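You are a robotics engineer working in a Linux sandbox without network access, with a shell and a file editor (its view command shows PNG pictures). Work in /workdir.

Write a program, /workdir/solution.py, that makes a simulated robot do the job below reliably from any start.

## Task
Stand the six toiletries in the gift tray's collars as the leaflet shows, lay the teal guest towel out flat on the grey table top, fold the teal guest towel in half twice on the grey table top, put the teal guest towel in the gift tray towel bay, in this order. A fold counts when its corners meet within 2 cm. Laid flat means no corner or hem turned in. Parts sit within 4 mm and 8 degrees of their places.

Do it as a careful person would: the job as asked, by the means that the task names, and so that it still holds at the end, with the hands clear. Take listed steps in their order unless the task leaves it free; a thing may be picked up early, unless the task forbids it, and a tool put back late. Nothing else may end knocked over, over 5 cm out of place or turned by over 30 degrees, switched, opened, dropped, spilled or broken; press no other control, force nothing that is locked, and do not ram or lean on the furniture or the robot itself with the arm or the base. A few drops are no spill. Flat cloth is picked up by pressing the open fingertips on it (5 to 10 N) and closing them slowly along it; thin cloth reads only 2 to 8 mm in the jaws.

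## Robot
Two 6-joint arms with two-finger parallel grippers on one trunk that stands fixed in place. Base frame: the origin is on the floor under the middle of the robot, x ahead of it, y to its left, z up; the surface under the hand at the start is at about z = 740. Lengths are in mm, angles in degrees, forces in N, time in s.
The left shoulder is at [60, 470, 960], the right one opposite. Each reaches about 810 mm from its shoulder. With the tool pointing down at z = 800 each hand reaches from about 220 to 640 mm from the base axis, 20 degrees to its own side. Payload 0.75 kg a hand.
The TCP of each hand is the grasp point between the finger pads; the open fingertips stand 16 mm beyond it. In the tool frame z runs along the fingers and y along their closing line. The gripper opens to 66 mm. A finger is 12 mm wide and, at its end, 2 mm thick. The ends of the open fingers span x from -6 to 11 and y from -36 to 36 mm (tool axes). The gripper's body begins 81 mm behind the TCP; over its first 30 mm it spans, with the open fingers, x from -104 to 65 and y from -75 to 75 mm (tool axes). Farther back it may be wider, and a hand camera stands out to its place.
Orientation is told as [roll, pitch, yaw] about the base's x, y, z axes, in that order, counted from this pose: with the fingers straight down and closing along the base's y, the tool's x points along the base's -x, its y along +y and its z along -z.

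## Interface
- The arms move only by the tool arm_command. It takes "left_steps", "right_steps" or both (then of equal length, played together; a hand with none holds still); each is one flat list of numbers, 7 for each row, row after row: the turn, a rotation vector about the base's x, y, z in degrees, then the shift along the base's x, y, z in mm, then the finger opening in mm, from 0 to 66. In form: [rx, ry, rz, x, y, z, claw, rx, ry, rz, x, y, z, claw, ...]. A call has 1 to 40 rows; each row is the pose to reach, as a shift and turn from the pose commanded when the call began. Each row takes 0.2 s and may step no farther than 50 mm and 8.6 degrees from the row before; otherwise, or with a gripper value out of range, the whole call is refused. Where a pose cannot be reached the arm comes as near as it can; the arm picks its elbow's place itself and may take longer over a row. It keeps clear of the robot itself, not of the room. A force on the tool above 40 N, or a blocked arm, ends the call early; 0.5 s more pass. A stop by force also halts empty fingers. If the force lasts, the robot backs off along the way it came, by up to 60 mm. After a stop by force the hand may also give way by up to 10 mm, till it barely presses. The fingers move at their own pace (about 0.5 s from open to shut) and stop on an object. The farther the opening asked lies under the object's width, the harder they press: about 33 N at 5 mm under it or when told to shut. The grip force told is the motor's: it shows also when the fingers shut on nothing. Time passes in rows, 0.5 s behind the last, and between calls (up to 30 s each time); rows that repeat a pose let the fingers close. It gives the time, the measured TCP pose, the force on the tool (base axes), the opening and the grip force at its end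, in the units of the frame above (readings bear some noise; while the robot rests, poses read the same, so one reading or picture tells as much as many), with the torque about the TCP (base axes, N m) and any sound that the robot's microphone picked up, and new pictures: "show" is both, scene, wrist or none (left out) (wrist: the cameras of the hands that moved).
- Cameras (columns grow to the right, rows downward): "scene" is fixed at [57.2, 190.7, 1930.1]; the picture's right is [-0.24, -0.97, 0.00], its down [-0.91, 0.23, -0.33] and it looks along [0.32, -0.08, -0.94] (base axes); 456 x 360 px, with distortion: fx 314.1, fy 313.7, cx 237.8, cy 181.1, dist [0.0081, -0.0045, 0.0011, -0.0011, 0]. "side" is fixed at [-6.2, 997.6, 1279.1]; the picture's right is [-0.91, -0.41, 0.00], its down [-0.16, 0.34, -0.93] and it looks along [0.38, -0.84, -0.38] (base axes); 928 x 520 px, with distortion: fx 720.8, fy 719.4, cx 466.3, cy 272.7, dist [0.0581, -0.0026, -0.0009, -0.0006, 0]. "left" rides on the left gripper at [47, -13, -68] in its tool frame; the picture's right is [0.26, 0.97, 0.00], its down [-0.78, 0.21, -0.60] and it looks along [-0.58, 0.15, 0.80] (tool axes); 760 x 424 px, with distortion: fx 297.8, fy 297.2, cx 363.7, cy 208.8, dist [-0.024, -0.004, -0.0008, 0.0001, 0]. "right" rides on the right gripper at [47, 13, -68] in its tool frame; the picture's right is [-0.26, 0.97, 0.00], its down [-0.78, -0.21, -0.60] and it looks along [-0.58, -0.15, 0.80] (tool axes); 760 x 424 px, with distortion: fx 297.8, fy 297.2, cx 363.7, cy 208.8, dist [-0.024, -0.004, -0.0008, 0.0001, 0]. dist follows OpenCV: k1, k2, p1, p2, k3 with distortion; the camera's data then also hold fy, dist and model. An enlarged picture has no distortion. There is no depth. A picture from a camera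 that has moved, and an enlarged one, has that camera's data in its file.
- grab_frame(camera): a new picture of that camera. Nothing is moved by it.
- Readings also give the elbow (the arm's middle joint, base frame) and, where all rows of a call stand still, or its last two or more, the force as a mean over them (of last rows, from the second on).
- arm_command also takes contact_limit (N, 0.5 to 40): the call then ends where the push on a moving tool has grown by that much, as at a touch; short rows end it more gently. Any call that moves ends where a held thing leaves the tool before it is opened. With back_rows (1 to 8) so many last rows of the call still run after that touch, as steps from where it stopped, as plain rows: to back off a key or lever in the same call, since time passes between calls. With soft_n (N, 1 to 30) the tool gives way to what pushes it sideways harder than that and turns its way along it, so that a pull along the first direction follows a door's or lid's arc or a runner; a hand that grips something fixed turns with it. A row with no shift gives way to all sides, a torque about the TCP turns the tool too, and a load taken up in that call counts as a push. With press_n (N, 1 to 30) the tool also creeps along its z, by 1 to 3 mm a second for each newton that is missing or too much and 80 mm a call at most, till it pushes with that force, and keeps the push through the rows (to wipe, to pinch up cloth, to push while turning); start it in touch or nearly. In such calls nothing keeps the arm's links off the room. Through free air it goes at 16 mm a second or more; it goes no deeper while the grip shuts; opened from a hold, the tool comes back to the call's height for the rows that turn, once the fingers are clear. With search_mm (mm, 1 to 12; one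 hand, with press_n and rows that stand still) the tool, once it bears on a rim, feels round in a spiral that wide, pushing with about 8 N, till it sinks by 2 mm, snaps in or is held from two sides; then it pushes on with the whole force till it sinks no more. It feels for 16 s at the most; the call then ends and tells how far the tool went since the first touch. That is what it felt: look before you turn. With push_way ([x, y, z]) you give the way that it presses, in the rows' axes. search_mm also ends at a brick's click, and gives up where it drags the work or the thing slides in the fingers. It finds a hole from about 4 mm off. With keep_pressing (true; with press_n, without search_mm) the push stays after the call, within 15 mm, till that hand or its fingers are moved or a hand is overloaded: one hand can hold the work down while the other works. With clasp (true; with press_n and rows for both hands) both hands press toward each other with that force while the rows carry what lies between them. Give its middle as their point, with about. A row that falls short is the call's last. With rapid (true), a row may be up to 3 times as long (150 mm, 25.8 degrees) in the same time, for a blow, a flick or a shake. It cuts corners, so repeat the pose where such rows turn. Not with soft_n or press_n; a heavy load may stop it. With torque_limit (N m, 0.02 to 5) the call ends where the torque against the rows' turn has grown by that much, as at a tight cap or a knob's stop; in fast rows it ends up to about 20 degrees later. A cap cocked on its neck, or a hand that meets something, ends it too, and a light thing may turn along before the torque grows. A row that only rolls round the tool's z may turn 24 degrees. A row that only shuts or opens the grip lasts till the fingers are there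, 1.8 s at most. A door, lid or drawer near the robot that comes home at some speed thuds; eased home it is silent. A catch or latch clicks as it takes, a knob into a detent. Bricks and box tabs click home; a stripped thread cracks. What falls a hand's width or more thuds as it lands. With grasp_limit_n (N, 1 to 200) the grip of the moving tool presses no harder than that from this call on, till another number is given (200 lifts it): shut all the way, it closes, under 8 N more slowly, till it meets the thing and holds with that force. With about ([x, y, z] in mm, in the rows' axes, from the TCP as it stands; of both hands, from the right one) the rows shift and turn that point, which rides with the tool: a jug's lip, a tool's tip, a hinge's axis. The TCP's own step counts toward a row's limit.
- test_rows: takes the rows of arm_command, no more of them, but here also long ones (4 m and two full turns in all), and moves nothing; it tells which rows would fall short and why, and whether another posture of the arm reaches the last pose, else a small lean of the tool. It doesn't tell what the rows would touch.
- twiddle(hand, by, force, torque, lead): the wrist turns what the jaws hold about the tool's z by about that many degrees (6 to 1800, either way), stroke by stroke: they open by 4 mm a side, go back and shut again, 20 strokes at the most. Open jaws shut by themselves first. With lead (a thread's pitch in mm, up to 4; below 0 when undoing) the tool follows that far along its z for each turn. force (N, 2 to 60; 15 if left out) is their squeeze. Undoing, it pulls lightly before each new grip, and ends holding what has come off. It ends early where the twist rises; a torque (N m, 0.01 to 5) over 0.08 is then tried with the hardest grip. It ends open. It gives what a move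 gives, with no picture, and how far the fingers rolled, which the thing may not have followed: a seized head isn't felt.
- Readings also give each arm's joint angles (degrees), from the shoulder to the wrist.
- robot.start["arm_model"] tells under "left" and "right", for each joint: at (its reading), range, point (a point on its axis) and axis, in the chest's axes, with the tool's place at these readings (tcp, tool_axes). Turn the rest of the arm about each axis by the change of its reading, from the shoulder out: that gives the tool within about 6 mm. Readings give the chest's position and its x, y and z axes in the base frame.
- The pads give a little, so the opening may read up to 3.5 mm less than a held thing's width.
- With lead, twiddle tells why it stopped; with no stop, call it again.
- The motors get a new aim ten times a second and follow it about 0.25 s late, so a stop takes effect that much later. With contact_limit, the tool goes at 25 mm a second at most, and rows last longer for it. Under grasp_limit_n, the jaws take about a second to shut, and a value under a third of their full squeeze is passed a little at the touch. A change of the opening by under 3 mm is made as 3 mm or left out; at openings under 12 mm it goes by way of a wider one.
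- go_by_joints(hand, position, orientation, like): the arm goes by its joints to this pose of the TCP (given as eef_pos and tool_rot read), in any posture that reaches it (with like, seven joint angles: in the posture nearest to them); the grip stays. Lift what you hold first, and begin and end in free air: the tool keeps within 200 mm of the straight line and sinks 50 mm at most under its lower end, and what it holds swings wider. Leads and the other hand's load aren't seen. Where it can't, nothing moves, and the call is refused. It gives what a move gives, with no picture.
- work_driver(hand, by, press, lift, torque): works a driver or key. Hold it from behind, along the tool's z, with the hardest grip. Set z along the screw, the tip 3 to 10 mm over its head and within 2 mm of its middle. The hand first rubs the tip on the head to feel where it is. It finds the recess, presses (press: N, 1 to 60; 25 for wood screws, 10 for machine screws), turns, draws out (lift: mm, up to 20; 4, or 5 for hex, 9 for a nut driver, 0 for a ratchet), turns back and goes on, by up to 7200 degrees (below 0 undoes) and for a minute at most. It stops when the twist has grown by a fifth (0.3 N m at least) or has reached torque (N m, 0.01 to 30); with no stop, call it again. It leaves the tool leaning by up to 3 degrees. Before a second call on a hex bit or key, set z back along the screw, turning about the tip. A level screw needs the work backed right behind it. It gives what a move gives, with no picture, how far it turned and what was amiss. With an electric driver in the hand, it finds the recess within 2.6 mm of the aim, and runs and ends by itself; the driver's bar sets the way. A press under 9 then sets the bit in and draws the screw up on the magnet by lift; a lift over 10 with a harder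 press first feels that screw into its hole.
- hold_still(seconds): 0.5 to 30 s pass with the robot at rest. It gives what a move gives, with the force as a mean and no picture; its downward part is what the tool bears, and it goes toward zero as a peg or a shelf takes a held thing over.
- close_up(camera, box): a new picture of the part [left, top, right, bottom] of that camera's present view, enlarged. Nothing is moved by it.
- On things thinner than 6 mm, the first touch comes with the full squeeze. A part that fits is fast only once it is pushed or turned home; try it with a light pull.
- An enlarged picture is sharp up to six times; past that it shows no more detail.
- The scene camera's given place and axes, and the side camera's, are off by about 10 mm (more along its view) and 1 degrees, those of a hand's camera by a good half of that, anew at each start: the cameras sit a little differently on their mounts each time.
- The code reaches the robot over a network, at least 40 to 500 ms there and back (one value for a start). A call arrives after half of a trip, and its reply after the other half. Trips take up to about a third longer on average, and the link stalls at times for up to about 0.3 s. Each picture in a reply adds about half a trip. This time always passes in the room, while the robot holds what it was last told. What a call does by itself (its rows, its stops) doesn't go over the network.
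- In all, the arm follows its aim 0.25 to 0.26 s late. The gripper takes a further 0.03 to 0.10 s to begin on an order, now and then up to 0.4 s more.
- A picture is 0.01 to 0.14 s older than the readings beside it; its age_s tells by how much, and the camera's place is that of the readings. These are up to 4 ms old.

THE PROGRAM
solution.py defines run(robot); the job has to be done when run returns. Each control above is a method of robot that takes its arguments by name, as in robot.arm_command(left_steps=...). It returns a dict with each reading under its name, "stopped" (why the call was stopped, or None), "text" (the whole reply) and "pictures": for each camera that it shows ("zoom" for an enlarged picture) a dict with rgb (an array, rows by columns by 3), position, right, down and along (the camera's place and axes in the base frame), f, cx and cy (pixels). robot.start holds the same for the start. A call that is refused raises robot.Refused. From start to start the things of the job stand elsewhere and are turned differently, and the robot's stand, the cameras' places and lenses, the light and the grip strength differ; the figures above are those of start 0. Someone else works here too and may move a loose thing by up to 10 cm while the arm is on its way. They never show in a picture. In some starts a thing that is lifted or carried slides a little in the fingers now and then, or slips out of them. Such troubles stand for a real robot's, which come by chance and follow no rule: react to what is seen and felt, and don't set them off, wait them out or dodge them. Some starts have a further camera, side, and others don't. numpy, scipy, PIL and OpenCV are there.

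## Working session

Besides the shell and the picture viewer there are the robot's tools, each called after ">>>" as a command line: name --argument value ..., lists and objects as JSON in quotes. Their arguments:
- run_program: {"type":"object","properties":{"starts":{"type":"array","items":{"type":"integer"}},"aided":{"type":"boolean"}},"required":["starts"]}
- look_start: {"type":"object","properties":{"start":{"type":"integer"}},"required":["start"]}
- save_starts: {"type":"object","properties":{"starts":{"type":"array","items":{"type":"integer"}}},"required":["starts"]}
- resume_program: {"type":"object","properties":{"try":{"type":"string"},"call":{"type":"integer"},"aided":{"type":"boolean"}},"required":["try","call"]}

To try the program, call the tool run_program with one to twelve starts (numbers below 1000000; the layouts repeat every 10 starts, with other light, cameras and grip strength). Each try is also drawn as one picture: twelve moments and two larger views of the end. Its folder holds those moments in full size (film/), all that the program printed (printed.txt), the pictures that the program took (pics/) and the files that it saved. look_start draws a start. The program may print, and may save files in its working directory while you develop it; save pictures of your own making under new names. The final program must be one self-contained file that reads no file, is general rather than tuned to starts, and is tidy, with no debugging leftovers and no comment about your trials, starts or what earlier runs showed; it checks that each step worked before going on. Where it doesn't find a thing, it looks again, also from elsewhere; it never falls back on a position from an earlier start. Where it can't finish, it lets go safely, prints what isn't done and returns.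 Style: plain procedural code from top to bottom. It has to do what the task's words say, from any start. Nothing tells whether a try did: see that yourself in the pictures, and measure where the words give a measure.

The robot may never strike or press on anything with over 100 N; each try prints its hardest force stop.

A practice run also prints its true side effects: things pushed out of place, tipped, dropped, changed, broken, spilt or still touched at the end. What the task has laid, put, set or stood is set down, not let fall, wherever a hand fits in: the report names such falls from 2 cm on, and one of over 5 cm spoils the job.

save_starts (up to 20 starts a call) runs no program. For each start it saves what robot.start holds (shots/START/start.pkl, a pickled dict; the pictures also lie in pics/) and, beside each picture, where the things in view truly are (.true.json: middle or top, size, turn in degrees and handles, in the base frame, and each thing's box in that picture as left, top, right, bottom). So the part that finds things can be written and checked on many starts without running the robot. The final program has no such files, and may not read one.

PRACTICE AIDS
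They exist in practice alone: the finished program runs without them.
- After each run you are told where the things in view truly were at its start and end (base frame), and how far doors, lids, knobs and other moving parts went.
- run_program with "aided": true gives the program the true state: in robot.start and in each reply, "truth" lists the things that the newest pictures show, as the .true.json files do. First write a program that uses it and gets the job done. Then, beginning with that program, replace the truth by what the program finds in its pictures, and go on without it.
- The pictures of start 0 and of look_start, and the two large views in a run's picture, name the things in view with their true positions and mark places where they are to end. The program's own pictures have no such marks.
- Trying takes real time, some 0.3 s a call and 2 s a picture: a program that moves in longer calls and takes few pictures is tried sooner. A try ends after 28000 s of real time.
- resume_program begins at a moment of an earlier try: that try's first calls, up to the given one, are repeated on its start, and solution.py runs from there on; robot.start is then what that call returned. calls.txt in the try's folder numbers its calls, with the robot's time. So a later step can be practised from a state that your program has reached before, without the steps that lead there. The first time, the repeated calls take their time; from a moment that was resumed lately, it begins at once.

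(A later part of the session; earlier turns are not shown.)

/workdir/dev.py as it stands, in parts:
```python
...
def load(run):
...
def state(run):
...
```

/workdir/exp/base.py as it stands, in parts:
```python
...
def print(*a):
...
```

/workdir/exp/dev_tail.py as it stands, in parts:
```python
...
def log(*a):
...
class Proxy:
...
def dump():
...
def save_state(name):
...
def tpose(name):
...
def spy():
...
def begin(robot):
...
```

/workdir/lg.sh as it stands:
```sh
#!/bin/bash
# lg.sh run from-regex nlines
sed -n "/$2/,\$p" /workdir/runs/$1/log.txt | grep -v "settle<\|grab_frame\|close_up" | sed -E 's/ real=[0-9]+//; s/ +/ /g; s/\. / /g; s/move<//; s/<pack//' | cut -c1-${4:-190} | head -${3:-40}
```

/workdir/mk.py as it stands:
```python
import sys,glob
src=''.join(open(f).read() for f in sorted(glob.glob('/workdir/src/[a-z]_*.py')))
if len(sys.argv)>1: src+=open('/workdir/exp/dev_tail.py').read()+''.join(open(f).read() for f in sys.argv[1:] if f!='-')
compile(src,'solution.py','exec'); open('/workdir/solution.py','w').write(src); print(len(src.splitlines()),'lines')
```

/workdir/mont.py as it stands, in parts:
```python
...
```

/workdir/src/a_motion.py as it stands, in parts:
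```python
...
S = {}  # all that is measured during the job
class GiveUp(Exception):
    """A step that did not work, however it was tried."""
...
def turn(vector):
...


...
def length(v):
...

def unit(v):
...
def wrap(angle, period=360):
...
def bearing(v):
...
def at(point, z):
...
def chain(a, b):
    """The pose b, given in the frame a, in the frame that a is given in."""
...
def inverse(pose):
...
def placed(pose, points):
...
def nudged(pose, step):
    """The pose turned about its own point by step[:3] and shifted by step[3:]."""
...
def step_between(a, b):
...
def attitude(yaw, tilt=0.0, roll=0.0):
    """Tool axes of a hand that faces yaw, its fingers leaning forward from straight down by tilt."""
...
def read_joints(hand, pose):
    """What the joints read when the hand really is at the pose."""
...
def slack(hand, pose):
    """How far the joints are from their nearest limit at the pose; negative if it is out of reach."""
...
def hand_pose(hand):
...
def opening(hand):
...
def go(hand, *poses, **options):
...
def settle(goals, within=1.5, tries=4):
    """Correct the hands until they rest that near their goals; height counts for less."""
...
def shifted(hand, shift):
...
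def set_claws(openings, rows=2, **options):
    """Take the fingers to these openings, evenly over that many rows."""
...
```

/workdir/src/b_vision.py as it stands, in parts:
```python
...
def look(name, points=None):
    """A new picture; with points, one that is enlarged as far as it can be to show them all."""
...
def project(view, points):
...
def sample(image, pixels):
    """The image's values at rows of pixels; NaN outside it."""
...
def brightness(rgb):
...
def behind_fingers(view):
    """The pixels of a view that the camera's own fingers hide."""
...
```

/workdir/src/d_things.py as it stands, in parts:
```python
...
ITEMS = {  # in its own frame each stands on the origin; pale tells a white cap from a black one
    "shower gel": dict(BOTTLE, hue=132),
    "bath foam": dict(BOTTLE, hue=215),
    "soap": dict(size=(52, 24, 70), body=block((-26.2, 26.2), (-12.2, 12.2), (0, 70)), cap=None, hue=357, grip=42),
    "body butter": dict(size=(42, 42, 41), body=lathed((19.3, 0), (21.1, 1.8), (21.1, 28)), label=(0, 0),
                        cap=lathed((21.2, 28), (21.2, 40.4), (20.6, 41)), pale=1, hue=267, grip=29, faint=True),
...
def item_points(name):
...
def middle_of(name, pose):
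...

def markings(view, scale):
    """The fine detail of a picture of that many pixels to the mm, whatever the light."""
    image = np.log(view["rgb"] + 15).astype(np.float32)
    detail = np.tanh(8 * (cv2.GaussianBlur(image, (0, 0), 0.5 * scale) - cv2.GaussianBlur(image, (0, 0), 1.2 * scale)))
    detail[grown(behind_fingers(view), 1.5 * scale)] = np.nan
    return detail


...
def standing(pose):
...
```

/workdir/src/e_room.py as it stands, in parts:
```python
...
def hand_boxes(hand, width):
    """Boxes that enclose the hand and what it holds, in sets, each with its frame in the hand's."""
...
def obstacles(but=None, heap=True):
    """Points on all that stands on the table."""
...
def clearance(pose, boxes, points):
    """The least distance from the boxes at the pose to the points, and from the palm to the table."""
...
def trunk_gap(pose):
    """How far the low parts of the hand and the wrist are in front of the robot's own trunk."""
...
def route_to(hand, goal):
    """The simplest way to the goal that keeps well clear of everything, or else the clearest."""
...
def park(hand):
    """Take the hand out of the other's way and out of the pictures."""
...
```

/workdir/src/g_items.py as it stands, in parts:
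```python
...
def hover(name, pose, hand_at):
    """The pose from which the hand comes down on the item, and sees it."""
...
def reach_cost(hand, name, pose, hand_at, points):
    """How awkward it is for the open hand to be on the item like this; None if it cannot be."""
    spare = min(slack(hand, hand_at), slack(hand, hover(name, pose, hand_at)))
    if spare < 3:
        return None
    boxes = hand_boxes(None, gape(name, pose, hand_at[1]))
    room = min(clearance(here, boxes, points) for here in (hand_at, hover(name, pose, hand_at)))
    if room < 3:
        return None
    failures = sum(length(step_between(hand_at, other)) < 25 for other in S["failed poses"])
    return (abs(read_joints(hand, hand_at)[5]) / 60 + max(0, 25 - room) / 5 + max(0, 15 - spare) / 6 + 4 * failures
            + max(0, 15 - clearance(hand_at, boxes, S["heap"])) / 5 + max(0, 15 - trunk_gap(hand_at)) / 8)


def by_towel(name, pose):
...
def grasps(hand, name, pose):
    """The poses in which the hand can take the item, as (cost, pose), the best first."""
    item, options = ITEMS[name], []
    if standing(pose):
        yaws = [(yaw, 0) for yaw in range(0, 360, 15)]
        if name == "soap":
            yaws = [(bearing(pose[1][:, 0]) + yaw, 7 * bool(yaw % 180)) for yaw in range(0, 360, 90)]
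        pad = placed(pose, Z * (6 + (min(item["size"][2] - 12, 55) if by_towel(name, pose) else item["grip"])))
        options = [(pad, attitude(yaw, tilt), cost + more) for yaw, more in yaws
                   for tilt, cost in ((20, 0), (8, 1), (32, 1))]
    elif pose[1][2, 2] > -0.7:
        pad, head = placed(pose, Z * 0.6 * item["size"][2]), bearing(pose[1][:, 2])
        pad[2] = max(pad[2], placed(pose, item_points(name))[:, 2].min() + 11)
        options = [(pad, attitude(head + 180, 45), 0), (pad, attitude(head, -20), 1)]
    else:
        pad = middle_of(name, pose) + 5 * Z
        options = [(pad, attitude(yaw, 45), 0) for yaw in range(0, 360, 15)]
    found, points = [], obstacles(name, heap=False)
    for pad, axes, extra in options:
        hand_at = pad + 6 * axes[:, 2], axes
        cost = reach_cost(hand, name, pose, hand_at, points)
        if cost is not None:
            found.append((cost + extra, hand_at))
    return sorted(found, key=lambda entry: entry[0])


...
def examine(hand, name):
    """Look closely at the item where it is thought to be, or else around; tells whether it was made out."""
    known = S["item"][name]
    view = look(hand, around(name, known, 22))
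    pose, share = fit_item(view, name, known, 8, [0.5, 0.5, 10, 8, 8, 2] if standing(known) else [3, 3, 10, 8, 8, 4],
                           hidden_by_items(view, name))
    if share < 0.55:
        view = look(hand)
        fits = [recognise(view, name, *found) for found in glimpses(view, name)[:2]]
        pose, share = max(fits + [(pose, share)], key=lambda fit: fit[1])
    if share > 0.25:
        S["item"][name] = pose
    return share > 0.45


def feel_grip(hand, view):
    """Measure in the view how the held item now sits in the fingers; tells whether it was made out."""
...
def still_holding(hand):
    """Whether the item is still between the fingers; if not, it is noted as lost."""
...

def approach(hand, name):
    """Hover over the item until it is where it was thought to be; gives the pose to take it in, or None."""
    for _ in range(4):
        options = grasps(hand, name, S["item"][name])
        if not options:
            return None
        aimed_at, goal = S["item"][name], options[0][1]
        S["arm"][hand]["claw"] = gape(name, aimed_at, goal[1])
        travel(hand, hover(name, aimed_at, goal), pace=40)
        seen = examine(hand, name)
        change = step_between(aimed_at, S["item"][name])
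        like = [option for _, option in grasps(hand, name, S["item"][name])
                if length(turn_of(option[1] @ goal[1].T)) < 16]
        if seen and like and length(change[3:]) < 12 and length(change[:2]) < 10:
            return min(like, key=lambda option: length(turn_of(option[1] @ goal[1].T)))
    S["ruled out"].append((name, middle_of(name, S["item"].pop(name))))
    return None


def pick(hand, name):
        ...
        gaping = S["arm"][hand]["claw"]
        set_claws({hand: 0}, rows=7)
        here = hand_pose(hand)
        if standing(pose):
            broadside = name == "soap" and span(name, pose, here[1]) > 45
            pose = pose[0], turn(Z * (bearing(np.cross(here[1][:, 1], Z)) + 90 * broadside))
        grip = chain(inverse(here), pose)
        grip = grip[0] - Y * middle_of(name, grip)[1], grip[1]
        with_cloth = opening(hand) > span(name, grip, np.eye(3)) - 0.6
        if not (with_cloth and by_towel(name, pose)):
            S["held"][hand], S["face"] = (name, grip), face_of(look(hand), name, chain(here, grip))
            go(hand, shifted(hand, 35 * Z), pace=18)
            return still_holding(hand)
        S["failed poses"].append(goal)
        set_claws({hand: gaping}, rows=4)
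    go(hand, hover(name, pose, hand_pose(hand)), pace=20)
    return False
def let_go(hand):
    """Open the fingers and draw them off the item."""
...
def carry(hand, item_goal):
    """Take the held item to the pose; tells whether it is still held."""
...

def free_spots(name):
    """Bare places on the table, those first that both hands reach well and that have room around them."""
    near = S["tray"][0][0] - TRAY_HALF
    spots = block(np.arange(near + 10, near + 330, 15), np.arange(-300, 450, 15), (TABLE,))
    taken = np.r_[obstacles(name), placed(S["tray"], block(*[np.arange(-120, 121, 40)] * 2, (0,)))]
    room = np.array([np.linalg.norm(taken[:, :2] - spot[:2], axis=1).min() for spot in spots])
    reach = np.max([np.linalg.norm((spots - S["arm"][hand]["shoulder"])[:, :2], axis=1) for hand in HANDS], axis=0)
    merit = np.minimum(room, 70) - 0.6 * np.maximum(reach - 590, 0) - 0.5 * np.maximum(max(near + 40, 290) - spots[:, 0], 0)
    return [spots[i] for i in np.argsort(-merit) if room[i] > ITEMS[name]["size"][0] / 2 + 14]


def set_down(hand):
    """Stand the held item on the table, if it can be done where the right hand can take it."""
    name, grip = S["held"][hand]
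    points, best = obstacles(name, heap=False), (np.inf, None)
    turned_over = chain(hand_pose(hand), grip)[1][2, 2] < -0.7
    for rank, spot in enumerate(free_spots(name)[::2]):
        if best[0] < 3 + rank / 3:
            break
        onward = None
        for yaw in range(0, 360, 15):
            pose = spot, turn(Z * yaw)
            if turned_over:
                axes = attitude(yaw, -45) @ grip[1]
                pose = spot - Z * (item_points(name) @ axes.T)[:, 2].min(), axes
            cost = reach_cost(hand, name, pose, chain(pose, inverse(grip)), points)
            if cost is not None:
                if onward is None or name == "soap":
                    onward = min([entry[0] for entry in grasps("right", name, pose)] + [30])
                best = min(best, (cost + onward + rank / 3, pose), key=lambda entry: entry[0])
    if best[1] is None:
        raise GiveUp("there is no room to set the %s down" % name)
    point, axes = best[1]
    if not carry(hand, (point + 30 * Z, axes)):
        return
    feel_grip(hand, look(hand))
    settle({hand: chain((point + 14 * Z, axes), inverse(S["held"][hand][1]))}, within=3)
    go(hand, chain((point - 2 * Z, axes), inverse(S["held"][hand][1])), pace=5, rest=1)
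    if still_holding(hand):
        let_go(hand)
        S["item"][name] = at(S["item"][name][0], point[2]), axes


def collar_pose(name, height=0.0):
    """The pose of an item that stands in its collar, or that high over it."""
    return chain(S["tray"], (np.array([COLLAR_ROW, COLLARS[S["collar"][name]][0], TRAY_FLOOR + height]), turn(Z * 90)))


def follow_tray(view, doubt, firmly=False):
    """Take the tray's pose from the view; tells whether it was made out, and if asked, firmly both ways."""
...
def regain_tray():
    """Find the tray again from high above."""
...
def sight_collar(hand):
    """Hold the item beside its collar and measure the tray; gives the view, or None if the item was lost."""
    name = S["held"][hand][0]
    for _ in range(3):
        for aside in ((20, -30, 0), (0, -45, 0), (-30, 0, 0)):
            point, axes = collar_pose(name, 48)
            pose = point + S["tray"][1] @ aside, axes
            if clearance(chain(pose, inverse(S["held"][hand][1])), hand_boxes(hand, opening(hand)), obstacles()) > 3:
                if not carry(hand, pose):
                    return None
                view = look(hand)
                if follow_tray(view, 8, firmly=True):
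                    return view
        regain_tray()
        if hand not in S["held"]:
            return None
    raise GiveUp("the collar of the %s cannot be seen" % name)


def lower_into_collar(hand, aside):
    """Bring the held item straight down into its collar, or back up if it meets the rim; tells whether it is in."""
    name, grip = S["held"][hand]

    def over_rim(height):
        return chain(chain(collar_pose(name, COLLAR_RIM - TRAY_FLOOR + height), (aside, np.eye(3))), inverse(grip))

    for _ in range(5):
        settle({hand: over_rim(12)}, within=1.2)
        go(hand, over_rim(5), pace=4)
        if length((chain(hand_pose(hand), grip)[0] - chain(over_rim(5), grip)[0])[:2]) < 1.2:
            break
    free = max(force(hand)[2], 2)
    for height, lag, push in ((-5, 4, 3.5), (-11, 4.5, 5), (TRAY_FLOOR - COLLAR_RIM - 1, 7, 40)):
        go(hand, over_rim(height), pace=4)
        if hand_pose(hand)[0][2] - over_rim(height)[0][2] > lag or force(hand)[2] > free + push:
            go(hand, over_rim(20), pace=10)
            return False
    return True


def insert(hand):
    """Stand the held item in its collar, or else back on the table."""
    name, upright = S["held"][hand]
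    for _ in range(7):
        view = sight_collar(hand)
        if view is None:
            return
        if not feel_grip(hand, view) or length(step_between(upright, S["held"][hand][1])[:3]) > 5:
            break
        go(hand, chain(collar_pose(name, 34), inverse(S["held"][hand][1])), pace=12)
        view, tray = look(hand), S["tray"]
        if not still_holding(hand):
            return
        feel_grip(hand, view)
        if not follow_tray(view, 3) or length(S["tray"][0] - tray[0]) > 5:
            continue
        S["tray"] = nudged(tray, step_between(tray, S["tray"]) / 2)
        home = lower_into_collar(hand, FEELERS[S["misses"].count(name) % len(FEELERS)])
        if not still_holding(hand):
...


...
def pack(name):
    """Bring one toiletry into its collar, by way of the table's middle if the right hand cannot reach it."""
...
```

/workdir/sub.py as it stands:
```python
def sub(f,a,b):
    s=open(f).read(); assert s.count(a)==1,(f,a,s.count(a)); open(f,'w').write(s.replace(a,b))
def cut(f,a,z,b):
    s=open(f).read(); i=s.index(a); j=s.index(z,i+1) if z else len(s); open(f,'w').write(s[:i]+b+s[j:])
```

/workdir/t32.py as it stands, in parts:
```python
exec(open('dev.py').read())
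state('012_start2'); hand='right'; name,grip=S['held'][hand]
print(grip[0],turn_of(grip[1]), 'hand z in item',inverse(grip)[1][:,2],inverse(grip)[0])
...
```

```bash
cd /workdir && python3 - <<'E'
from sub import *
g='src/g_items.py'
cut(g,'''    if standing(pose):
        yaws = [(yaw''','''    found, points = []''','''    if abs(pose[1][2, 2]) > 0.9:
        yaws = [(yaw, 0) for yaw in range(0, 360, 15)]
        if name == "soap":
            yaws = [(bearing(pose[1][:, 0]) + yaw, 7 * bool(yaw % 180)) for yaw in range(0, 360, 90)]
        height = min(item["size"][2] - 12, 55) if by_towel(name, pose) else item["grip"]
        pad = middle_of(name, pose) + Z * (height + 6 - item["size"][2] / 2)
        tilts = ((20, 0), (8, 1), (32, 1.5)) if pose[1][2, 2] > 0 else ((45, 0), (30, 2))
        options = [(pad, attitude(yaw, tilt), cost + more) for yaw, more in yaws for tilt, cost in tilts]
    else:
        pad, head = placed(pose, Z * 0.6 * item["size"][2]), bearing(pose[1][:, 2])
        pad[2] = max(pad[2], placed(pose, item_points(name))[:, 2].min() + 11)
        options = [(pad, attitude(head + 180, 45), 0), (pad, attitude(head + 180, 30), 2),
                   (pad, attitude(head + 180, 10), 6), (pad, attitude(head, -20), 6), (pad, attitude(head, 15), 9)]
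''')
cut(g,'''        if standing(pose):
            broadside''','''        with_cloth =''','''        grip = squared(name, chain(inverse(here), upright(pose) if standing(pose) else pose))
''')
sub(g,'''def approach(hand''','''def upright(pose):
    return pose[0], turn(Z * bearing(pose[1][:, 0]))


def squared(name, grip):
    """The item's pose in the hand once the pads have squared and centred it."""
    up = unit(grip[1][:, 2] * [1, 0, 1])
    broadside = name == "soap" and abs(grip[1][1, 0]) > 0.7
    return (middle_of(name, grip) * [1, 0, 1] - up * ITEMS[name]["size"][2] / 2,
            np.c_[np.cross(Y, up), Y, up] @ turn(Z * 90 * broadside))


def approach(hand''')
sub(g,'name, upright = S["held"][hand]','name, as_picked = S["held"][hand]')
sub(g,'step_between(upright, S','step_between(as_picked, S')
cut(g,'def set_down','def collar_pose','''def set_down(hand):
    """Stand the held item on the table, or else lay it there, in such a way that the right hand can take it."""
    name, grip = S["held"][hand]
    points, best = obstacles(name, heap=False), (np.inf, None)
    stands_at = bearing(-grip[1][::-2, 2])
    tilts = [(wrap(stands_at + more), 15 * bool(more)) for more in (0, 90, -90) if abs(wrap(stands_at + more)) < 80]
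    for rank, spot in enumerate(free_spots(name, 0.5 if abs(stands_at) < 50 else 1)[::2]):
        if best[0] < 3 + rank / 3:
            break
        for tilt, extra in tilts:
            onward = None
            for yaw in range(0, 360, 15):
                axes = attitude(yaw, tilt) @ grip[1]
                pose = spot - at(middle_of(name, (0, axes)), (item_points(name) @ axes[2]).min()), axes
                cost = reach_cost(hand, name, pose, chain(pose, inverse(grip)), points)
                if cost is not None and cost + extra + rank / 3 < best[0]:
                    if onward is None or name == "soap" or extra:
                        onward = min([entry[0] for entry in grasps("right", name, pose)] + [30])
                    best = min(best, (cost + extra + onward + rank / 3, pose), key=lambda entry: entry[0])
    if best[1] is None:
        raise GiveUp("there is no room to set the %s down" % name)
    point, axes = best[1]
    if not carry(hand, (point + 30 * Z, axes)):
        return
    feel_grip(hand, look(hand))
    settle({hand: chain((point + 14 * Z, axes), inverse(S["held"][hand][1]))}, within=3)
    go(hand, chain((point - 2 * Z, axes), inverse(S["held"][hand][1])), pace=5, rest=1)
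    if still_holding(hand):
        let_go(hand)
        S["item"][name] = at(S["item"][name][0], point[2]), axes


''')
sub(g,'def free_spots(name):','def free_spots(name, need):')
sub(g,'room[i] > ITEMS[name]["size"][0] / 2 + 14]','room[i] > need * ITEMS[name]["size"][0] + 14]')
sub(g,'free_spots(name, 0.5 if abs(stands_at) < 50 else 1)','free_spots(name, ITEMS[name]["size"][0 if abs(stands_at) < 50 else 2] / 2)')
sub(g,'room[i] > need * ITEMS[name]["size"][0] + 14]','room[i] > radius + 14]')
sub(g,'def free_spots(name, need):','def free_spots(name, radius):')
cut(g,'''    for _ in range(3):
        for aside in ((20''','def lower_into_collar','''    for _ in range(3):
        for aside, firmly in (((20, -30, 0), True), ((25, -75, 0), True), ((-5, -50, 0), True), ((-30, 0, 0), False)):
            point, axes = collar_pose(name, 48)
            pose = point + S["tray"][1] @ aside, axes
            if clearance(chain(pose, inverse(S["held"][hand][1])), hand_boxes(hand, opening(hand)), obstacles()) > 3:
                if not carry(hand, pose):
                    return None
                view = look(hand)
                if follow_tray(view, 8, firmly):
                    return view
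        regain_tray()
        if hand not in S["held"]:
            return None
    raise GiveUp("the collar of the %s cannot be seen" % name)


''')
sub(g,'''    if share > 0.25:
        S["item"][name] = pose
''','''    if share > 0.25:
        S["item"][name] = band_down(view, pose) if name == "soap" else pose
''')
sub('src/d_things.py','def markings(view','''def band_down(view, pose):
    """The soap's pose with its foot at the end where the carton's sides have their dark band."""
    contrast = 0.0
    for normal, depth, across in ((X, 26, 8 * Y), (-X, 26, 8 * Y), (Y, 12, 22 * X), (-Y, 12, 22 * X)):
        spots = normal * depth + np.linspace(-across, across, 9) + np.array([4 * Z, 66 * Z])[:, None]
        light = brightness(view["rgb"]) + np.where(behind_fingers(view), np.nan, 0).astype(np.float32)
        foot, head = sample(light, project(view, placed(pose, spots)))
        in_sight = unit(view["pose"][0] - middle_of("soap", pose)) @ pose[1] @ normal
        contrast += max(in_sight - 0.3, 0) * np.median(np.nan_to_num(head - foot))
    return chain(pose, (70 * Z, turn(X * 180))) if contrast < -0.08 else pose


def markings(view''')
E
cat > t33.py <<'E'
exec(open('dev.py').read())
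src=open('src/d_things.py').read(); s=src[src.index('def band_down'):src.index('def markings')].replace('    return chain','    return round(contrast,2)\n    return chain'); exec(s)
for st in (0,1,2,3,6,8):
    K=load(f'012_start{st}'); print(st,[band_down(k,k['fit']) for k in K if k['tag']=='examine' and k['item']=='soap' and k['share']>.5])
state('012_start2'); name,grip=S['held']['right']; grip=squared(name,grip); print(grip, bearing(-grip[1][::-2,2]))
t=bearing(-grip[1][::-2,2]); print(attitude(0,t)@grip[1])
E
python3 t33.py
```

```text
0 [np.float64(0.24), np.float64(0.33)]
1 [np.float64(0.2), np.float64(0.31)]
2 [np.float64(0.1), np.float64(0.27), np.float64(-0.5)]
3 [np.float64(0.1), np.float64(0.26)]
6 [np.float64(0.27), np.float64(0.25)]
8 [np.float64(0.27), np.float64(0.31)]
(array([40.71,  0.  ,  8.14]), array([[-0.  ,  0.34, -0.94],
       [ 1.  ,  0.  ,  0.  ],
       [ 0.  , -0.94, -0.34]])) 70.42611521680664
[[ 0. -1.  0.]
 [ 1.  0.  0.]
 [-0.  0.  1.]]
```

```bash
cd /workdir && cat > exp/e6.py <<'E'
def run(robot):
    robot=Proxy(robot); spy(); G=globals(); tv=travel; dropped=[]
    dice=np.random.default_rng(int(abs(robot.start['right_eef_pos'][0])*10))
    def travel_(hand,goal,**o):
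        if hand in S['held'] and S['held'][hand][0] not in dropped and (hand=='right' or dice.random()<.4):
            name=S['held'][hand][0]; dropped.append(name)
            route=route_to(hand,goal); mid=nudged(hand_pose(hand),step_between(hand_pose(hand),route[0])*1) if len(route)>1 else hand_pose(hand)
            nxt=route[1] if len(route)>1 else route[0]; f=dice.uniform(.1,.7)
            a=nudged(mid,step_between(mid,nxt)*f); b=nudged(mid,step_between(mid,nxt)*(f+.15))
            go(hand,mid,a,pace=30); S['arm'][hand]['claw']=66.; go(hand,b,pace=30); go(hand,shifted(hand,60*Z)); set_claws({hand:0},rows=4)
            log('DROPPED',name,a[0]); return 'dropped'
        return tv(hand,goal,**o)
    G['travel']=travel_
    try:
        begin(robot)
        for n in ITEMS:
            log('=====',n)
            try: pack(n); log('packed',n,S['debug'],tpose(n))
            except GiveUp as e:
                log('GAVE UP',e); print('gave up',n,e)
                if S['held']: break
        park('right')
    except Exception: log(traceback.format_exc()); print('failed')
    log('END',robot.n); dump(); save_state('state.pkl')
E
python3 mk.py exp/e6.py
```

```text
1626 lines
```

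>>> run_program --starts '[2,4,7]' --aided true

```text
start 2: the program ran to its end; ended at 1555 s after 1205 calls; force stops 0; side effects: none; picture: runs/013_start2/film.png
truly, at the start (base frame, mm): small shower gel bottle middle [459.0, 267.0, 783.0], turned -23.0 degrees; small bath foam bottle middle [376.0, 422.0, 783.0], turned -178.0 degrees; rose soap carton middle [388.0, 277.0, 775.0], turned 26.0 degrees; body butter jar middle [587.0, 319.0, 760.0], turned -4.0 degrees; lip balm stick middle [432.0, 26.0, 773.0], turned 161.0 degrees; bath oil vial middle [316.0, 249.0, 772.0], turned -89.0 degrees; teal guest towel middle [466.0, -22.0, 765.0], its own corners [[398.0, 113.0, 743.0], [397.0, -35.0, 744.0], [368.0, -99.0, 743.0], [525.0, 56.0, 766.0]], 25% lying open; grey table top top [528.0, -100.0, 740.0], turned 90.0 degrees; gift tray towel bay top [328.0, -410.0, 746.0], turned 90.0 degrees; gift tray middle [363.0, -410.0, 755.0], turned -90.0 degrees
truly, at the end (base frame, mm): small shower gel bottle middle [343.0, 30.0, 754.0], turned -1.0 degrees; small bath foam bottle middle [297.0, -74.0, 754.0], turned 14.0 degrees; rose soap carton middle [240.0, -2.0, 752.0], turned 167.0 degrees; body butter jar middle [463.0, -449.0, 766.0], turned -150.0 degrees; lip balm stick middle [231.0, -91.0, 749.0], turned -75.0 degrees; bath oil vial middle [266.0, 90.0, 751.0], turned -16.0 degrees; teal guest towel middle [466.0, -21.0, 764.0], its own corners [[399.0, 114.0, 743.0], [397.0, -35.0, 744.0], [370.0, -98.0, 748.0], [526.0, 56.0, 766.0]], 26% lying open; grey table top top [528.0, -100.0, 740.0], turned 90.0 degrees; gift tray towel bay top [326.0, -408.0, 746.0], turned 90.0 degrees; gift tray middle [361.0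, -408.0, 755.0], turned -90.0 degrees
gave up shower gel the shower gel could not be stood in its collar
gave up bath foam the bath foam could not be stood in its collar
gave up soap the soap could not be stood in its collar
gave up lip balm the lip balm could not be stood in its collar
gave up bath oil the bath oil could not be stood in its collar

start 4: the program ran to its end; ended at 1058 s after 831 calls; force stops 0; side effects: none; picture: runs/013_start4/film.png
truly, at the start (base frame, mm): small shower gel bottle middle [235.0, 135.0, 783.0], turned 0.0 degrees; small bath foam bottle middle [358.0, 194.0, 783.0], turned -62.0 degrees; rose soap carton middle [485.0, 322.0, 775.0], turned -39.0 degrees; body butter jar middle [384.0, 310.0, 760.0], turned 85.0 degrees; lip balm stick middle [307.0, 203.0, 773.0], turned -31.0 degrees; bath oil vial middle [424.0, 175.0, 772.0], turned 145.0 degrees; teal guest towel middle [437.0, -62.0, 763.0], its own corners [[453.0, 15.0, 743.0], [384.0, -62.0, 743.0], [354.0, -191.0, 746.0], [492.0, 0.0, 776.0]], 23% lying open; grey table top top [528.0, -100.0, 740.0], turned 90.0 degrees; gift tray towel bay top [328.0, -410.0, 746.0], turned 90.0 degrees; gift set leaflet middle [630.0, -201.0, 873.0], turned -92.0 degrees; gift tray middle [363.0, -410.0, 755.0], turned -90.0 degrees
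truly, at the end (base frame, mm): small shower gel bottle middle [224.0, 34.0, 754.0], turned -37.0 degrees; small bath foam bottle middle [301.0, -26.0, 754.0], turned 17.0 degrees; rose soap carton middle [466.0, -393.0, 781.0], turned -90.0 degrees; body butter jar middle [472.0, -298.0, 783.0], turned 119.0 degrees; lip balm stick middle [244.0, -86.0, 749.0], turned 30.0 degrees; bath oil vial middle [348.0, -245.0, 751.0], turned -112.0 degrees; teal guest towel middle [437.0, -62.0, 762.0], its own corners [[453.0, 15.0, 743.0], [384.0, -62.0, 743.0], [355.0, -190.0, 744.0], [492.0, 0.0, 776.0]], 23% lying open; grey table top top [528.0, -100.0, 740.0], turned 90.0 degrees; gift tray towel bay top [328.0, -411.0, 746.0], turned 90.0 degrees; gift tray middle [363.0, -411.0, 755.0], turned -90.0 degrees
gave up shower gel the shower gel could not be stood in its collar
gave up bath foam the bath foam could not be stood in its collar
gave up body butter the body butter could not be stood in its collar
gave up lip balm the lip balm could not be stood in its collar
gave up bath oil the bath oil is nowhere to be seen

start 7: the program ran to its end; ended at 1749 s after 1102 calls; force stops 0; side effects: none; picture: runs/013_start7/film.png
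truly, at the start (base frame, mm): small shower gel bottle middle [601.0, 364.0, 783.0], turned 160.0 degrees; small bath foam bottle middle [347.0, 56.0, 783.0], turned -140.0 degrees; rose soap carton middle [392.0, 288.0, 775.0], turned -168.0 degrees; body butter jar middle [484.0, 290.0, 760.0], turned -180.0 degrees; lip balm stick middle [403.0, 89.0, 773.0], turned -122.0 degrees; bath oil vial middle [569.0, 123.0, 772.0], turned -107.0 degrees; teal guest towel middle [491.0, 12.0, 763.0], its own corners [[491.0, 92.0, 743.0], [435.0, 4.0, 743.0], [422.0, -125.0, 748.0], [542.0, 89.0, 748.0]], 23% lying open; grey table top top [578.0, -50.0, 740.0], turned 90.0 degrees; gift tray towel bay top [378.0, -360.0, 746.0], turned 90.0 degrees; gift tray middle [413.0, -360.0, 755.0], turned -90.0 degrees; gift set leaflet middle [747.0, -27.0, 873.0], turned -77.0 degrees
truly, at the end (base frame, mm): small shower gel bottle middle [313.0, -22.0, 754.0], turned -153.0 degrees; small bath foam bottle middle [371.0, -27.0, 754.0], turned 1.0 degrees; rose soap carton middle [516.0, -340.0, 781.0], turned -90.0 degrees; body butter jar middle [515.0, -399.0, 766.0], turned -172.0 degrees; lip balm stick middle [538.0, -338.0, 770.0], turned 0.0 degrees; bath oil vial middle [298.0, -70.0, 751.0], turned -166.0 degrees; teal guest towel middle [501.0, 2.0, 761.0], its own corners [[494.0, 84.0, 743.0], [435.0, 4.0, 743.0], [472.0, -167.0, 743.0], [527.0, 71.0, 756.0]], 27% lying open; grey table top top [578.0, -50.0, 740.0], turned 90.0 degrees; gift tray towel bay top [378.0, -359.0, 746.0], turned 90.0 degrees; gift tray middle [413.0, -359.0, 755.0], turned -90.0 degrees
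gave up shower gel the shower gel could not be stood in its collar
gave up bath foam the bath foam could not be stood in its collar
gave up lip balm the lip balm is nowhere to be seen
gave up bath oil the bath oil could not be stood in its collar
```

```bash
cd /workdir && ./lg.sh 013_start4 "DROPPED shower" 70 150 | grep -v "tray share\|park\|overview" | sed -E 's/ g=[0-9.]+//' | head -44
```

```text
DROPPED shower gel [280.7 80.4 890 ]
#63 t=89 set_claws<still_holding<carry<sight_collar r n=2 [317.2 10.9 956 ] F=[ 0.1 -0.5 -4.9] o=65.9 
#64 t=93 travel<travel_ r n=16 [ 293.9 -486.4 1048.5] F=[-6.4 1.9 -6.1] o=65.9 
#65 t=94 travel<travel_ l n=1 [ 256.1 331.4 1070.1] F=[ 5.4 -5.5 4.5] o=65.9 
#67 t=95 travel<travel_ l n=1 [ 258.5 330.4 1067.7] F=[-4.7 6 -5 ] o=65.9 
#69 t=99 travel<travel_ r n=14 [218 -12 826.9] F=[ -2.5 -11.7 1.2] o=55.0 ["right hand out of reach, approached as far as the arm can: row 14 (r
 fit shower gel examine share=0.67 step=[ 2.4 1.6 -0.2 10.4 1.5 -4.6] mid=[242.7 35.3 750.3] tilt=91.6 true=[227 36 754 -41 90.]
#72 t=101 pick r n=6 [231.5 20.1 803.1] F=[ -3.1 -12 3.2] o=54.9 ["right hand out of reach, approached as far as the arm can: row 2 (row 2: the 
 fit shower gel pick share=0.87 step=[ 0.1 -0.1 -0.1 0.1 -0.7 0.1] mid=[242.8 34.7 750.3] tilt=91.7 true=[227 36 754 -41 90.]
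#78 t=106 pick r n=2 [221.9 8.4 819 ] F=[ 4.9 12.8 -4.4] o=55.0 
#79 t=107 travel<travel_ l n=1 [ 257 330.1 1071.1] F=[ 6.8 -4 4.4] o=65.9 
#81 t=108 travel<travel_ r n=1 [223.1 16.1 824.6] F=[ -3.5 -11.9 0.4] o=55.0 
 fit shower gel examine share=0.82 step=[ 1.9 2 0.1 -0.5 -0.3 0 ] mid=[242.3 35 750.2] tilt=91.7 true=[227 36 754 -41 90.]
#83 t=110 pick r n=6 [230.4 20.3 805.3] F=[ -1.5 -10.2 3.8] o=54.9 ["right hand out of reach, approached as far as the arm can: row 2 (row 2: th
 fit shower gel pick share=0.82 step=[ 0 -0 -0 0.6 -0.1 0.1] mid=[242.9 35 750.3] tilt=91.7 true=[227 36 754 -41 90.]
#89 t=114 pick r n=2 [221.9 8.8 818.8] F=[ 4.5 13.6 -3.8] o=55.0 
#90 t=115 travel<travel_ l n=1 [ 259.6 330.6 1068.7] F=[-5.7 4.5 -5.1] o=65.9 
#92 t=116 travel<travel_ r n=1 [222.6 15.3 825.1] F=[ -3.4 -12.6 0.8] o=55.0 
 fit shower gel examine share=0.82 step=[ 1.1 1.6 -0 -0.3 -0.3 0.5] mid=[242 34.7 750.8] tilt=91.5 true=[227 36 754 -41 90.]
#94 t=118 pick r n=6 [228.2 20.3 808.5] F=[ -2.3 -11.1 3 ] o=54.9 ["right hand out of reach, approached as far as the arm can: row 2 (row 2: the
 fit shower gel pick share=0.82 step=[ 0.1 -0.1 -0 0.6 -0.1 -0.2] mid=[242.6 34.7 750.6] tilt=91.6 true=[227 36 754 -41 90.]
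#100 t=122 pick r n=1 [221.4 8.4 819.6] F=[ 5.2 13.8 -3.3] o=54.9 
#101 t=126 travel<travel_ r n=14 [ 289.6 -482.1 1047.8] F=[-6.4 0.7 -5.7] o=55.0 
#102 t=130 travel<travel_ l n=18 [245.3 49.2 816.7] F=[-4.4 8.7 1.4] o=55.0 
 fit shower gel examine share=0.50 step=[ 1.4 -1.7 -2.5 -8.5 -4.5 1.2] mid=[232.2 31.6 750.4] tilt=93.6 true=[227 36 754 -41 90.]
#106 t=133 pick l n=6 [228.9 25.6 759.5] F=[-3.3 6.3 3.2] o=55.0 ["left hand out of reach, approached as far as the arm can: row 6 (row 6: the a
 fit shower gel pick share=0.70 step=[ 0 -0 0.1 0.1 -0.5 -0.2] mid=[233.8 31.4 754.5] tilt=89.4 true=[227 36 754 -41 90.]
#112 t=138 pick l n=4 [241.7 41.5 819 ] F=[ 0.2 -0.1 -5.3] o=55.0 
#113 t=143 travel<travel_ l n=19 [ 259.6 326.2 1078.3] F=[-0.6 -0.2 -6.3] o=55.0 
#115 t=147 travel<travel_ r n=14 [213.7 -47.2 832.5] F=[-0.3 -8.8 3.9] o=54.7 ["right hand out of reach, approached as far as the arm can: row 1
 fit shower gel examine share=0.00 step=[0 0 0 0 0 0.] mid=[233.6 32 754.8] tilt=89.4 true=[227 36 754 -41 90.]
#118 t=148 travel<travel_ r n=2 [213.8 -46.7 832.4] F=[ 0.2 -8 4.6] o=54.7 ["right hand out of reach, approached as far as the arm can: row 1 (r
 fit shower gel examine share=0.00 step=[0 0 0 0 0 0.] mid=[233.6 32 754.8] tilt=89.4 true=[227 36 754 -41 90.]
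#121 t=149 travel<travel_ r n=2 [214 -46.7 832.2] F=[ 0.3 -6.8 4.2] o=54.7 ["right hand out of reach, approached as far as the arm can: row 1 (r
 fit shower gel examine share=0.00 step=[0 0 0 0 0 0.] mid=[233.6 32 754.8] tilt=89.4 true=[227 36 754 -41 90.]
#124 t=151 travel<travel_ r n=2 [214 -46.4 832.3] F=[-0.2 -7.2 4.3] o=54.9 ["right hand out of reach, approached as far as the arm can: row 1 (r
 fit shower gel examine share=0.00 step=[0 0 0 0 0 0.] mid=[233.6 32 754.8] tilt=89.4 true=[227 36 754 -41 90.]
#127 t=154 travel<travel_ r n=13 [ 291.8 -484.4 1041.1] F=[-5.8 1.4 -5.7] o=55.0 
#128 t=155 travel<travel_ l n=1 [ 257.6 329 1068.7] F=[ 5.1 -5 3.7] o=55.0 
#130 t=157 travel<travel_ l n=1 [ 258.8 330.2 1069.2] F=[-1.4 -0.9 -4.2] o=55.0 
#132 t=161 travel<travel_ r n=14 [214.1 -43.5 832.4] F=[ 0.1 -6.5 2.8] o=55.0 ["right hand out of reach, approached as far as the arm can: row 1
 fit shower gel examine share=0.00 step=[0 0 0 0 0 0.] mid=[232.1 33.7 755.5] tilt=90.8 true=[227 36 754 -41 90.]
#135 t=162 travel<travel_ r n=2 [214 -43.2 832.4] F=[ 0.6 -5.6 3.4] o=55.0 ["right hand out of reach, approached as far as the arm can: row 1 (r
 fit shower gel examine share=0.00 step=[0 0 0 0 0 0.] mid=[232.1 33.7 755.5] tilt=90.8 true=[227 36 754 -41 90.]
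```

```bash
cd /workdir && ./lg.sh 013_start2 "DROPPED shower" 90 135 | grep -v "tray share\|park\|overview\|travel_ l" | sed -E 's/ g=[0-9.]+//; s/ t=[0-9]+//; s/F=\[[^]]*\]//; s/step=\[[^]]*\]//' | head -34; grep -h -o "out of reach.*" runs/013_start*/log.txt | sed -E 's/row [0-9]+//g; s/[0-9.]+ (mm|deg)/N/g' | cut -c1-150 | sort | uniq -c | sort -rn | head -5
```

```text
DROPPED shower gel [ 434.5 -189.3 890 ]
#77 set_claws<still_holding<carry<sight_collar r n=2 [ 458.8 -239.1 953.7]  o=65.9 
#78 travel<travel_ r n=15 [ 294.6 -489.4 1047.1]  o=65.9 
#82 travel<travel_ r n=5 [ 258.8 -330.3 1070.3]  o=65.9 
#86 travel<travel_ r n=12 [ 368.3 -147.4 810.4]  o=55.0 
 fit shower gel examine share=0.84  mid=[ 400.1 -164.4 754.5] tilt=90.4 true=[ 398 -168 754 -128 90.
#89 pick r n=6 [ 394.2 -161.6 750.3]  o=55.0 
 fit shower gel pick share=0.66  mid=[ 400.6 -164.8 754.6] tilt=90.4 true=[ 398 -168 754 -128 90.]
#91 set_claws<pick r n=7 [ 393.8 -162.1 748.7]  o=26.5 
#93 pick r n=2 [ 394.5 -164 782.8]  o=26.5 
#94 travel<travel_ r n=30 [341.4 22.2 776.7]  o=26.5 
 track shower gel match=0.13  err_rel_tray=[ 0.9 -1 -6.7] true=[339 28 781 10 88.]
#97 set_down r n=5 [344.4 27.3 749.1]  o=26.5 
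#98 set_claws<let_go<set_down r n=4 [344.7 27.4 747.7]  o=43.7 
#99 let_go<set_down r n=4 [342.9 -6.1 814.7]  o=43.7 
#102 travel<travel_ r n=1 [346.3 -1.6 821.8]  o=54.6 
 fit shower gel examine share=0.84  mid=[343 34.6 754.5] tilt=91.2 true=[342 32 754 1 90.]
#104 pick r n=6 [341.9 28.7 751.1]  o=54.6 
 fit shower gel pick share=0.89  mid=[343.1 34.7 754.5] tilt=90.9 true=[342 32 754 1 90.]
#106 set_claws<pick r n=7 [342.5 31.3 750.9]  o=26.5 
#108 pick r n=2 [340.5 29.3 784.3]  o=0.0 stopped in row 2 (right hand): the held thing left the tool; the 
#109 set_claws<still_holding<pick r n=2 [340 29.3 784.3]  o=65.9 
#110 travel<travel_ r n=16 [ 301.4 -484.2 1047.6]  o=65.9 
#114 travel<travel_ r n=5 [ 253.9 -332 1069.1]  o=65.9 
#116 travel<travel_ r n=5 [ 297.3 -490.2 1041.1]  o=65.9 
#121 travel<travel_ r n=16 [333.3 0.3 809 ]  o=55.0 
 fit shower gel examine share=0.83  mid=[340.6 41.2 754.9] tilt=91.3 true=[339 39 754 -1 90.]
#124 pick r n=6 [343 35.5 752.9]  o=55.0 
 fit shower gel pick share=0.87  mid=[340.4 41 755.1] tilt=90.9 true=[339 39 754 -1 90.]
#127 set_claws<pick r n=7 [339 37.2 749.6]  o=26.5 
#129 pick r n=2 [338.4 34.9 779.3]  o=26.5 
#130 travel<travel_ r n=1 [340.3 26 777.8]  o=26.5 
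 track shower gel match=0.96  err_rel_tray=[-0.5 -0.5 1.3] true=[339 28 782 4 89.]
#133 set_down r n=5 [344.6 27.4 751.1]  o=26.5 
     76 out of reach, approached as far as the arm can:  (: the arm would meet the robot's body; short by N and Nrees)"] 
```

```bash
cd /workdir && cat > t32.py <<'E'
exec(open('dev.py').read())
K=load('013_start2'); k=[k for k in K if k['tag']=='track' and k['n']>130][0]
S['held']=dict(k['held']); S['item']=dict(k['items']); S['tray']=k['tray']; S['failed poses']=[]
hand='right'; name,grip=S['held'][hand]; t=bearing(-grip[1][::-2,2]); print(name,t,inverse(grip)[0])
points=obstacles(name,heap=False)
sp=free_spots(name,14); print(len(sp),sp[:3])
spot=sp[0]
for yaw in range(0,360,30):
    axes=attitude(yaw,t)@grip[1]; pose=spot - at(middle_of(name, (0, axes)), (item_points(name) @ axes[2]).min()), axes
    h=chain(pose,inverse(grip))
    print(yaw,pose[0],round(slack(hand,h)),round(slack(hand,hover(name,pose,h))),round(clearance(h,hand_boxes(None,55),points)),reach_cost(hand,name,pose,h,points),read_joints(hand,h).round(),round(trunk_gap(h)))
print(grasps('right',name,pose)[0][0])
E
python3 t32.py
```

```text
shower gel -61.1025526705799 [-5.52  0.   46.92]
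763 [array([342.46,  30.  , 740.  ]), array([342.46,  45.  , 740.  ]), array([312.46,  45.  , 740.  ])]
0 [342.46  30.   740.  ] -18 -14 -19 None [ 47.  96. -90.  48. 124.  60.] 230
30 [342.46  30.   740.  ] -18 -22 -19 None [ 53.  96. -90.  30. 140.  37.] 210
60 [342.46  30.   740.  ] -24 -29 -19 None [ 61.  96. -90.  -1. 147.   1.] 167
90 [342.46  30.   740.  ] -18 -23 -19 None [ 68.  96. -90. -33. 141. -35.] 132
120 [342.46  30.   740.  ] -18 -14 -19 None [ 74.  96. -90. -51. 125. -59.] 5
150 [342.46  30.   740.  ] -19 -14 -19 None [ 78.  97. -90. -60. 104. -75.] -68
180 [342.46  30.   740.  ] 11 21 -19 None [ 79.  67. -26. -75.  65. -56.] -67
210 [342.46  30.   740.  ] 22 27 -19 None [  73.   56.   -1. -113.   42.  -38.] -68
240 [342.46  30.   740.  ] -10 -10 -19 None [  61.   52.    8. -180.   33.   -0.] 5
270 [342.46  30.   740.  ] 23 26 -19 None [ 48.  55.  -0. 112.  41.  37.] 132
300 [342.46  30.   740.  ] 12 22 -19 None [ 42.  66. -25.  72.  64.  57.] 167
330 [342.46  30.   740.  ] -18 -14 -19 None [ 43.  96. -88.  57. 103.  75.] 210
0.019260074045878206
```

```bash
cd /workdir && python3 - <<'E'
from sub import *
g='src/g_items.py'
cut(g,'''        pad, head = placed(pose, Z * 0.6''','''    found, points = []''','''        pad, head = placed(pose, Z * max(0.62 * item["size"][2], 33)), bearing(pose[1][:, 2])
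        pad[2] = max(pad[2], placed(pose, item_points(name))[:, 2].min() + 12)
        options = [(pad, attitude(head + about, tilt), cost) for about, tilt, cost in
                   ((180, 45, 0), (0, -35, 0), (0, -25, 3), (180, 20, 12), (180, 0, 12), (0, 0, 12), (0, 20, 12))]
''')
sub(g,'''    if spare < 3:
        return None''','''    if spare < 3 or min(trunk_gap(hand_at), trunk_gap(hover(name, pose, hand_at))) < -10:
        return None''')
sub(g,'''        seen = examine(hand, name)
''','''        if length(hand_pose(hand)[0] - hover(name, aimed_at, goal)[0]) > 20:
            S["failed poses"].append(goal)
        seen = examine(hand, name)
''')
sub(g,'''+ 4 * failures''','''+ 6 * failures''')
E
sed -i 's/(hand==.right. or dice.random()<.4)/dice.random()<.5/' exp/e6.py; python3 mk.py exp/e6.py; ./lg.sh 013_start4 "DROPPED body" 400 135 | grep "fit \|GAVE\|DROPPED\|set_claws" | sed -E 's/ g=[0-9.]+//; s/ t=[0-9]+//; s/F=\[[^]]*\]//; s/step=\[[^]]*\]//' | head -8
```

```text
1628 lines
DROPPED body butter [ 451.4 -313.7 890 ]
#503 set_claws<still_holding<carry<sight_collar r n=2 [ 470.5 -398.9 952.7]  o=65.9 
 fit body butter examine share=0.16  mid=[ 505.2 -299.7 759.9] tilt=0.1 true=[ 472 -298 783 119 79.]
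 fit body butter examine share=0.14  mid=[ 505.5 -299.1 759.3] tilt=0.1 true=[ 472 -298 783 119 79.]
 fit body butter examine share=0.17  mid=[ 505.1 -299.6 759.7] tilt=0.1 true=[ 472 -298 783 119 79.]
 fit body butter examine share=0.15  mid=[ 465.8 -328.2 759.8] tilt=0.5 true=[ 472 -298 783 119 79.]
 fit body butter examine share=0.15  mid=[ 505 -300.8 759.5] tilt=0.5 true=[ 472 -298 783 119 79.]
 fit body butter examine share=0.06  mid=[ 478.3 -328.8 760.4] tilt=0.2 true=[ 472 -298 783 119 79.]
```

>>> run_program --starts '[2,4,7]' --aided true

```text
start 2: the program ran to its end; ended at 853 s after 617 calls; force stops 1, the hardest at 40 N; side effects: none; picture: runs/014_start2/film.png
truly, at the start (base frame, mm): small shower gel bottle middle [459.0, 267.0, 783.0], turned -23.0 degrees; small bath foam bottle middle [376.0, 422.0, 783.0], turned -178.0 degrees; rose soap carton middle [388.0, 277.0, 775.0], turned 26.0 degrees; body butter jar middle [587.0, 319.0, 760.0], turned -4.0 degrees; lip balm stick middle [432.0, 26.0, 773.0], turned 161.0 degrees; bath oil vial middle [316.0, 249.0, 772.0], turned -89.0 degrees; teal guest towel middle [466.0, -22.0, 765.0], its own corners [[398.0, 113.0, 743.0], [397.0, -35.0, 744.0], [368.0, -99.0, 743.0], [525.0, 56.0, 766.0]], 25% lying open; grey table top top [528.0, -100.0, 740.0], turned 90.0 degrees; gift tray towel bay top [328.0, -410.0, 746.0], turned 90.0 degrees; gift tray middle [363.0, -410.0, 755.0], turned -90.0 degrees
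truly, at the end (base frame, mm): small shower gel bottle middle [451.0, -297.0, 789.0], turned -23.0 degrees; small bath foam bottle middle [450.0, -338.0, 789.0], turned -23.0 degrees; rose soap carton middle [449.0, -390.0, 781.0], turned -91.0 degrees; body butter jar middle [448.0, -450.0, 766.0], turned -45.0 degrees; lip balm stick middle [471.0, -14.0, 787.0], turned 178.0 degrees; bath oil vial middle [448.0, -526.0, 778.0], turned 161.0 degrees; teal guest towel middle [467.0, -20.0, 760.0], its own corners [[399.0, 114.0, 743.0], [395.0, -33.0, 744.0], [369.0, -99.0, 748.0], [558.0, 52.0, 743.0]], 28% lying open; grey table top top [528.0, -100.0, 740.0], turned 90.0 degrees; gift tray towel bay top [313.0, -408.0, 746.0], turned 89.0 degrees; gift tray middle [348.0, -408.0, 755.0], turned -91.0 degrees
gave up lip balm the lip balm could not be stood in its collar

start 4: the program ran to its end; ended at 666 s after 450 calls; force stops 0; side effects: none; picture: runs/014_start4/film.png
truly, at the start (base frame, mm): small shower gel bottle middle [235.0, 135.0, 783.0], turned 0.0 degrees; small bath foam bottle middle [358.0, 194.0, 783.0], turned -62.0 degrees; rose soap carton middle [485.0, 322.0, 775.0], turned -39.0 degrees; body butter jar middle [384.0, 310.0, 760.0], turned 85.0 degrees; lip balm stick middle [307.0, 203.0, 773.0], turned -31.0 degrees; bath oil vial middle [424.0, 175.0, 772.0], turned 145.0 degrees; teal guest towel middle [437.0, -62.0, 763.0], its own corners [[453.0, 15.0, 743.0], [384.0, -62.0, 743.0], [354.0, -191.0, 746.0], [492.0, 0.0, 776.0]], 23% lying open; grey table top top [528.0, -100.0, 740.0], turned 90.0 degrees; gift tray towel bay top [328.0, -410.0, 746.0], turned 90.0 degrees; gift set leaflet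 middle [630.0, -201.0, 873.0], turned -92.0 degrees; gift tray middle [363.0, -410.0, 755.0], turned -90.0 degrees
truly, at the end (base frame, mm): small shower gel bottle middle [466.0, -298.0, 789.0], turned -94.0 degrees; small bath foam bottle middle [466.0, -337.0, 789.0], turned 147.0 degrees; rose soap carton middle [466.0, -391.0, 781.0], turned -90.0 degrees; body butter jar middle [423.0, -289.0, 790.0], turned 74.0 degrees; lip balm stick middle [466.0, -494.0, 779.0], turned -16.0 degrees; bath oil vial middle [467.0, -525.0, 778.0], turned 8.0 degrees; teal guest towel middle [437.0, -62.0, 763.0], its own corners [[453.0, 15.0, 743.0], [384.0, -62.0, 743.0], [354.0, -191.0, 746.0], [492.0, 0.0, 776.0]], 23% lying open; grey table top top [528.0, -100.0, 740.0], turned 90.0 degrees; gift tray towel bay top [329.0, -410.0, 746.0], turned 90.0 degrees; gift tray middle [364.0, -410.0, 755.0], turned -90.0 degrees
gave up body butter the body butter is nowhere to be seen

start 7: the program ran to its end; ended at 939 s after 544 calls; force stops 2, the hardest at 47 N; side effects: none; picture: runs/014_start7/film.png
truly, at the start (base frame, mm): small shower gel bottle middle [601.0, 364.0, 783.0], turned 160.0 degrees; small bath foam bottle middle [347.0, 56.0, 783.0], turned -140.0 degrees; rose soap carton middle [392.0, 288.0, 775.0], turned -168.0 degrees; body butter jar middle [484.0, 290.0, 760.0], turned -180.0 degrees; lip balm stick middle [403.0, 89.0, 773.0], turned -122.0 degrees; bath oil vial middle [569.0, 123.0, 772.0], turned -107.0 degrees; teal guest towel middle [491.0, 12.0, 763.0], its own corners [[491.0, 92.0, 743.0], [435.0, 4.0, 743.0], [422.0, -125.0, 748.0], [542.0, 89.0, 748.0]], 23% lying open; grey table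 top top [578.0, -50.0, 740.0], turned 90.0 degrees; gift tray towel bay top [378.0, -360.0, 746.0], turned 90.0 degrees; gift tray middle [413.0, -360.0, 755.0], turned -90.0 degrees; gift set leaflet middle [747.0, -27.0, 873.0], turned -77.0 degrees
truly, at the end (base frame, mm): small shower gel bottle middle [516.0, -247.0, 789.0], turned 1.0 degrees; small bath foam bottle middle [516.0, -288.0, 789.0], turned 158.0 degrees; rose soap carton middle [515.0, -341.0, 781.0], turned -90.0 degrees; body butter jar middle [516.0, -401.0, 766.0], turned -166.0 degrees; lip balm stick middle [516.0, -443.0, 779.0], turned 47.0 degrees; bath oil vial middle [515.0, -475.0, 778.0], turned -154.0 degrees; teal guest towel middle [491.0, 11.0, 762.0], its own corners [[491.0, 87.0, 743.0], [435.0, 4.0, 743.0], [422.0, -125.0, 748.0], [543.0, 90.0, 748.0]], 23% lying open; grey table top top [578.0, -50.0, 740.0], turned 90.0 degrees; gift tray towel bay top [378.0, -360.0, 746.0], turned 90.0 degrees; gift tray middle [413.0, -360.0, 755.0], turned -90.0 degrees
```

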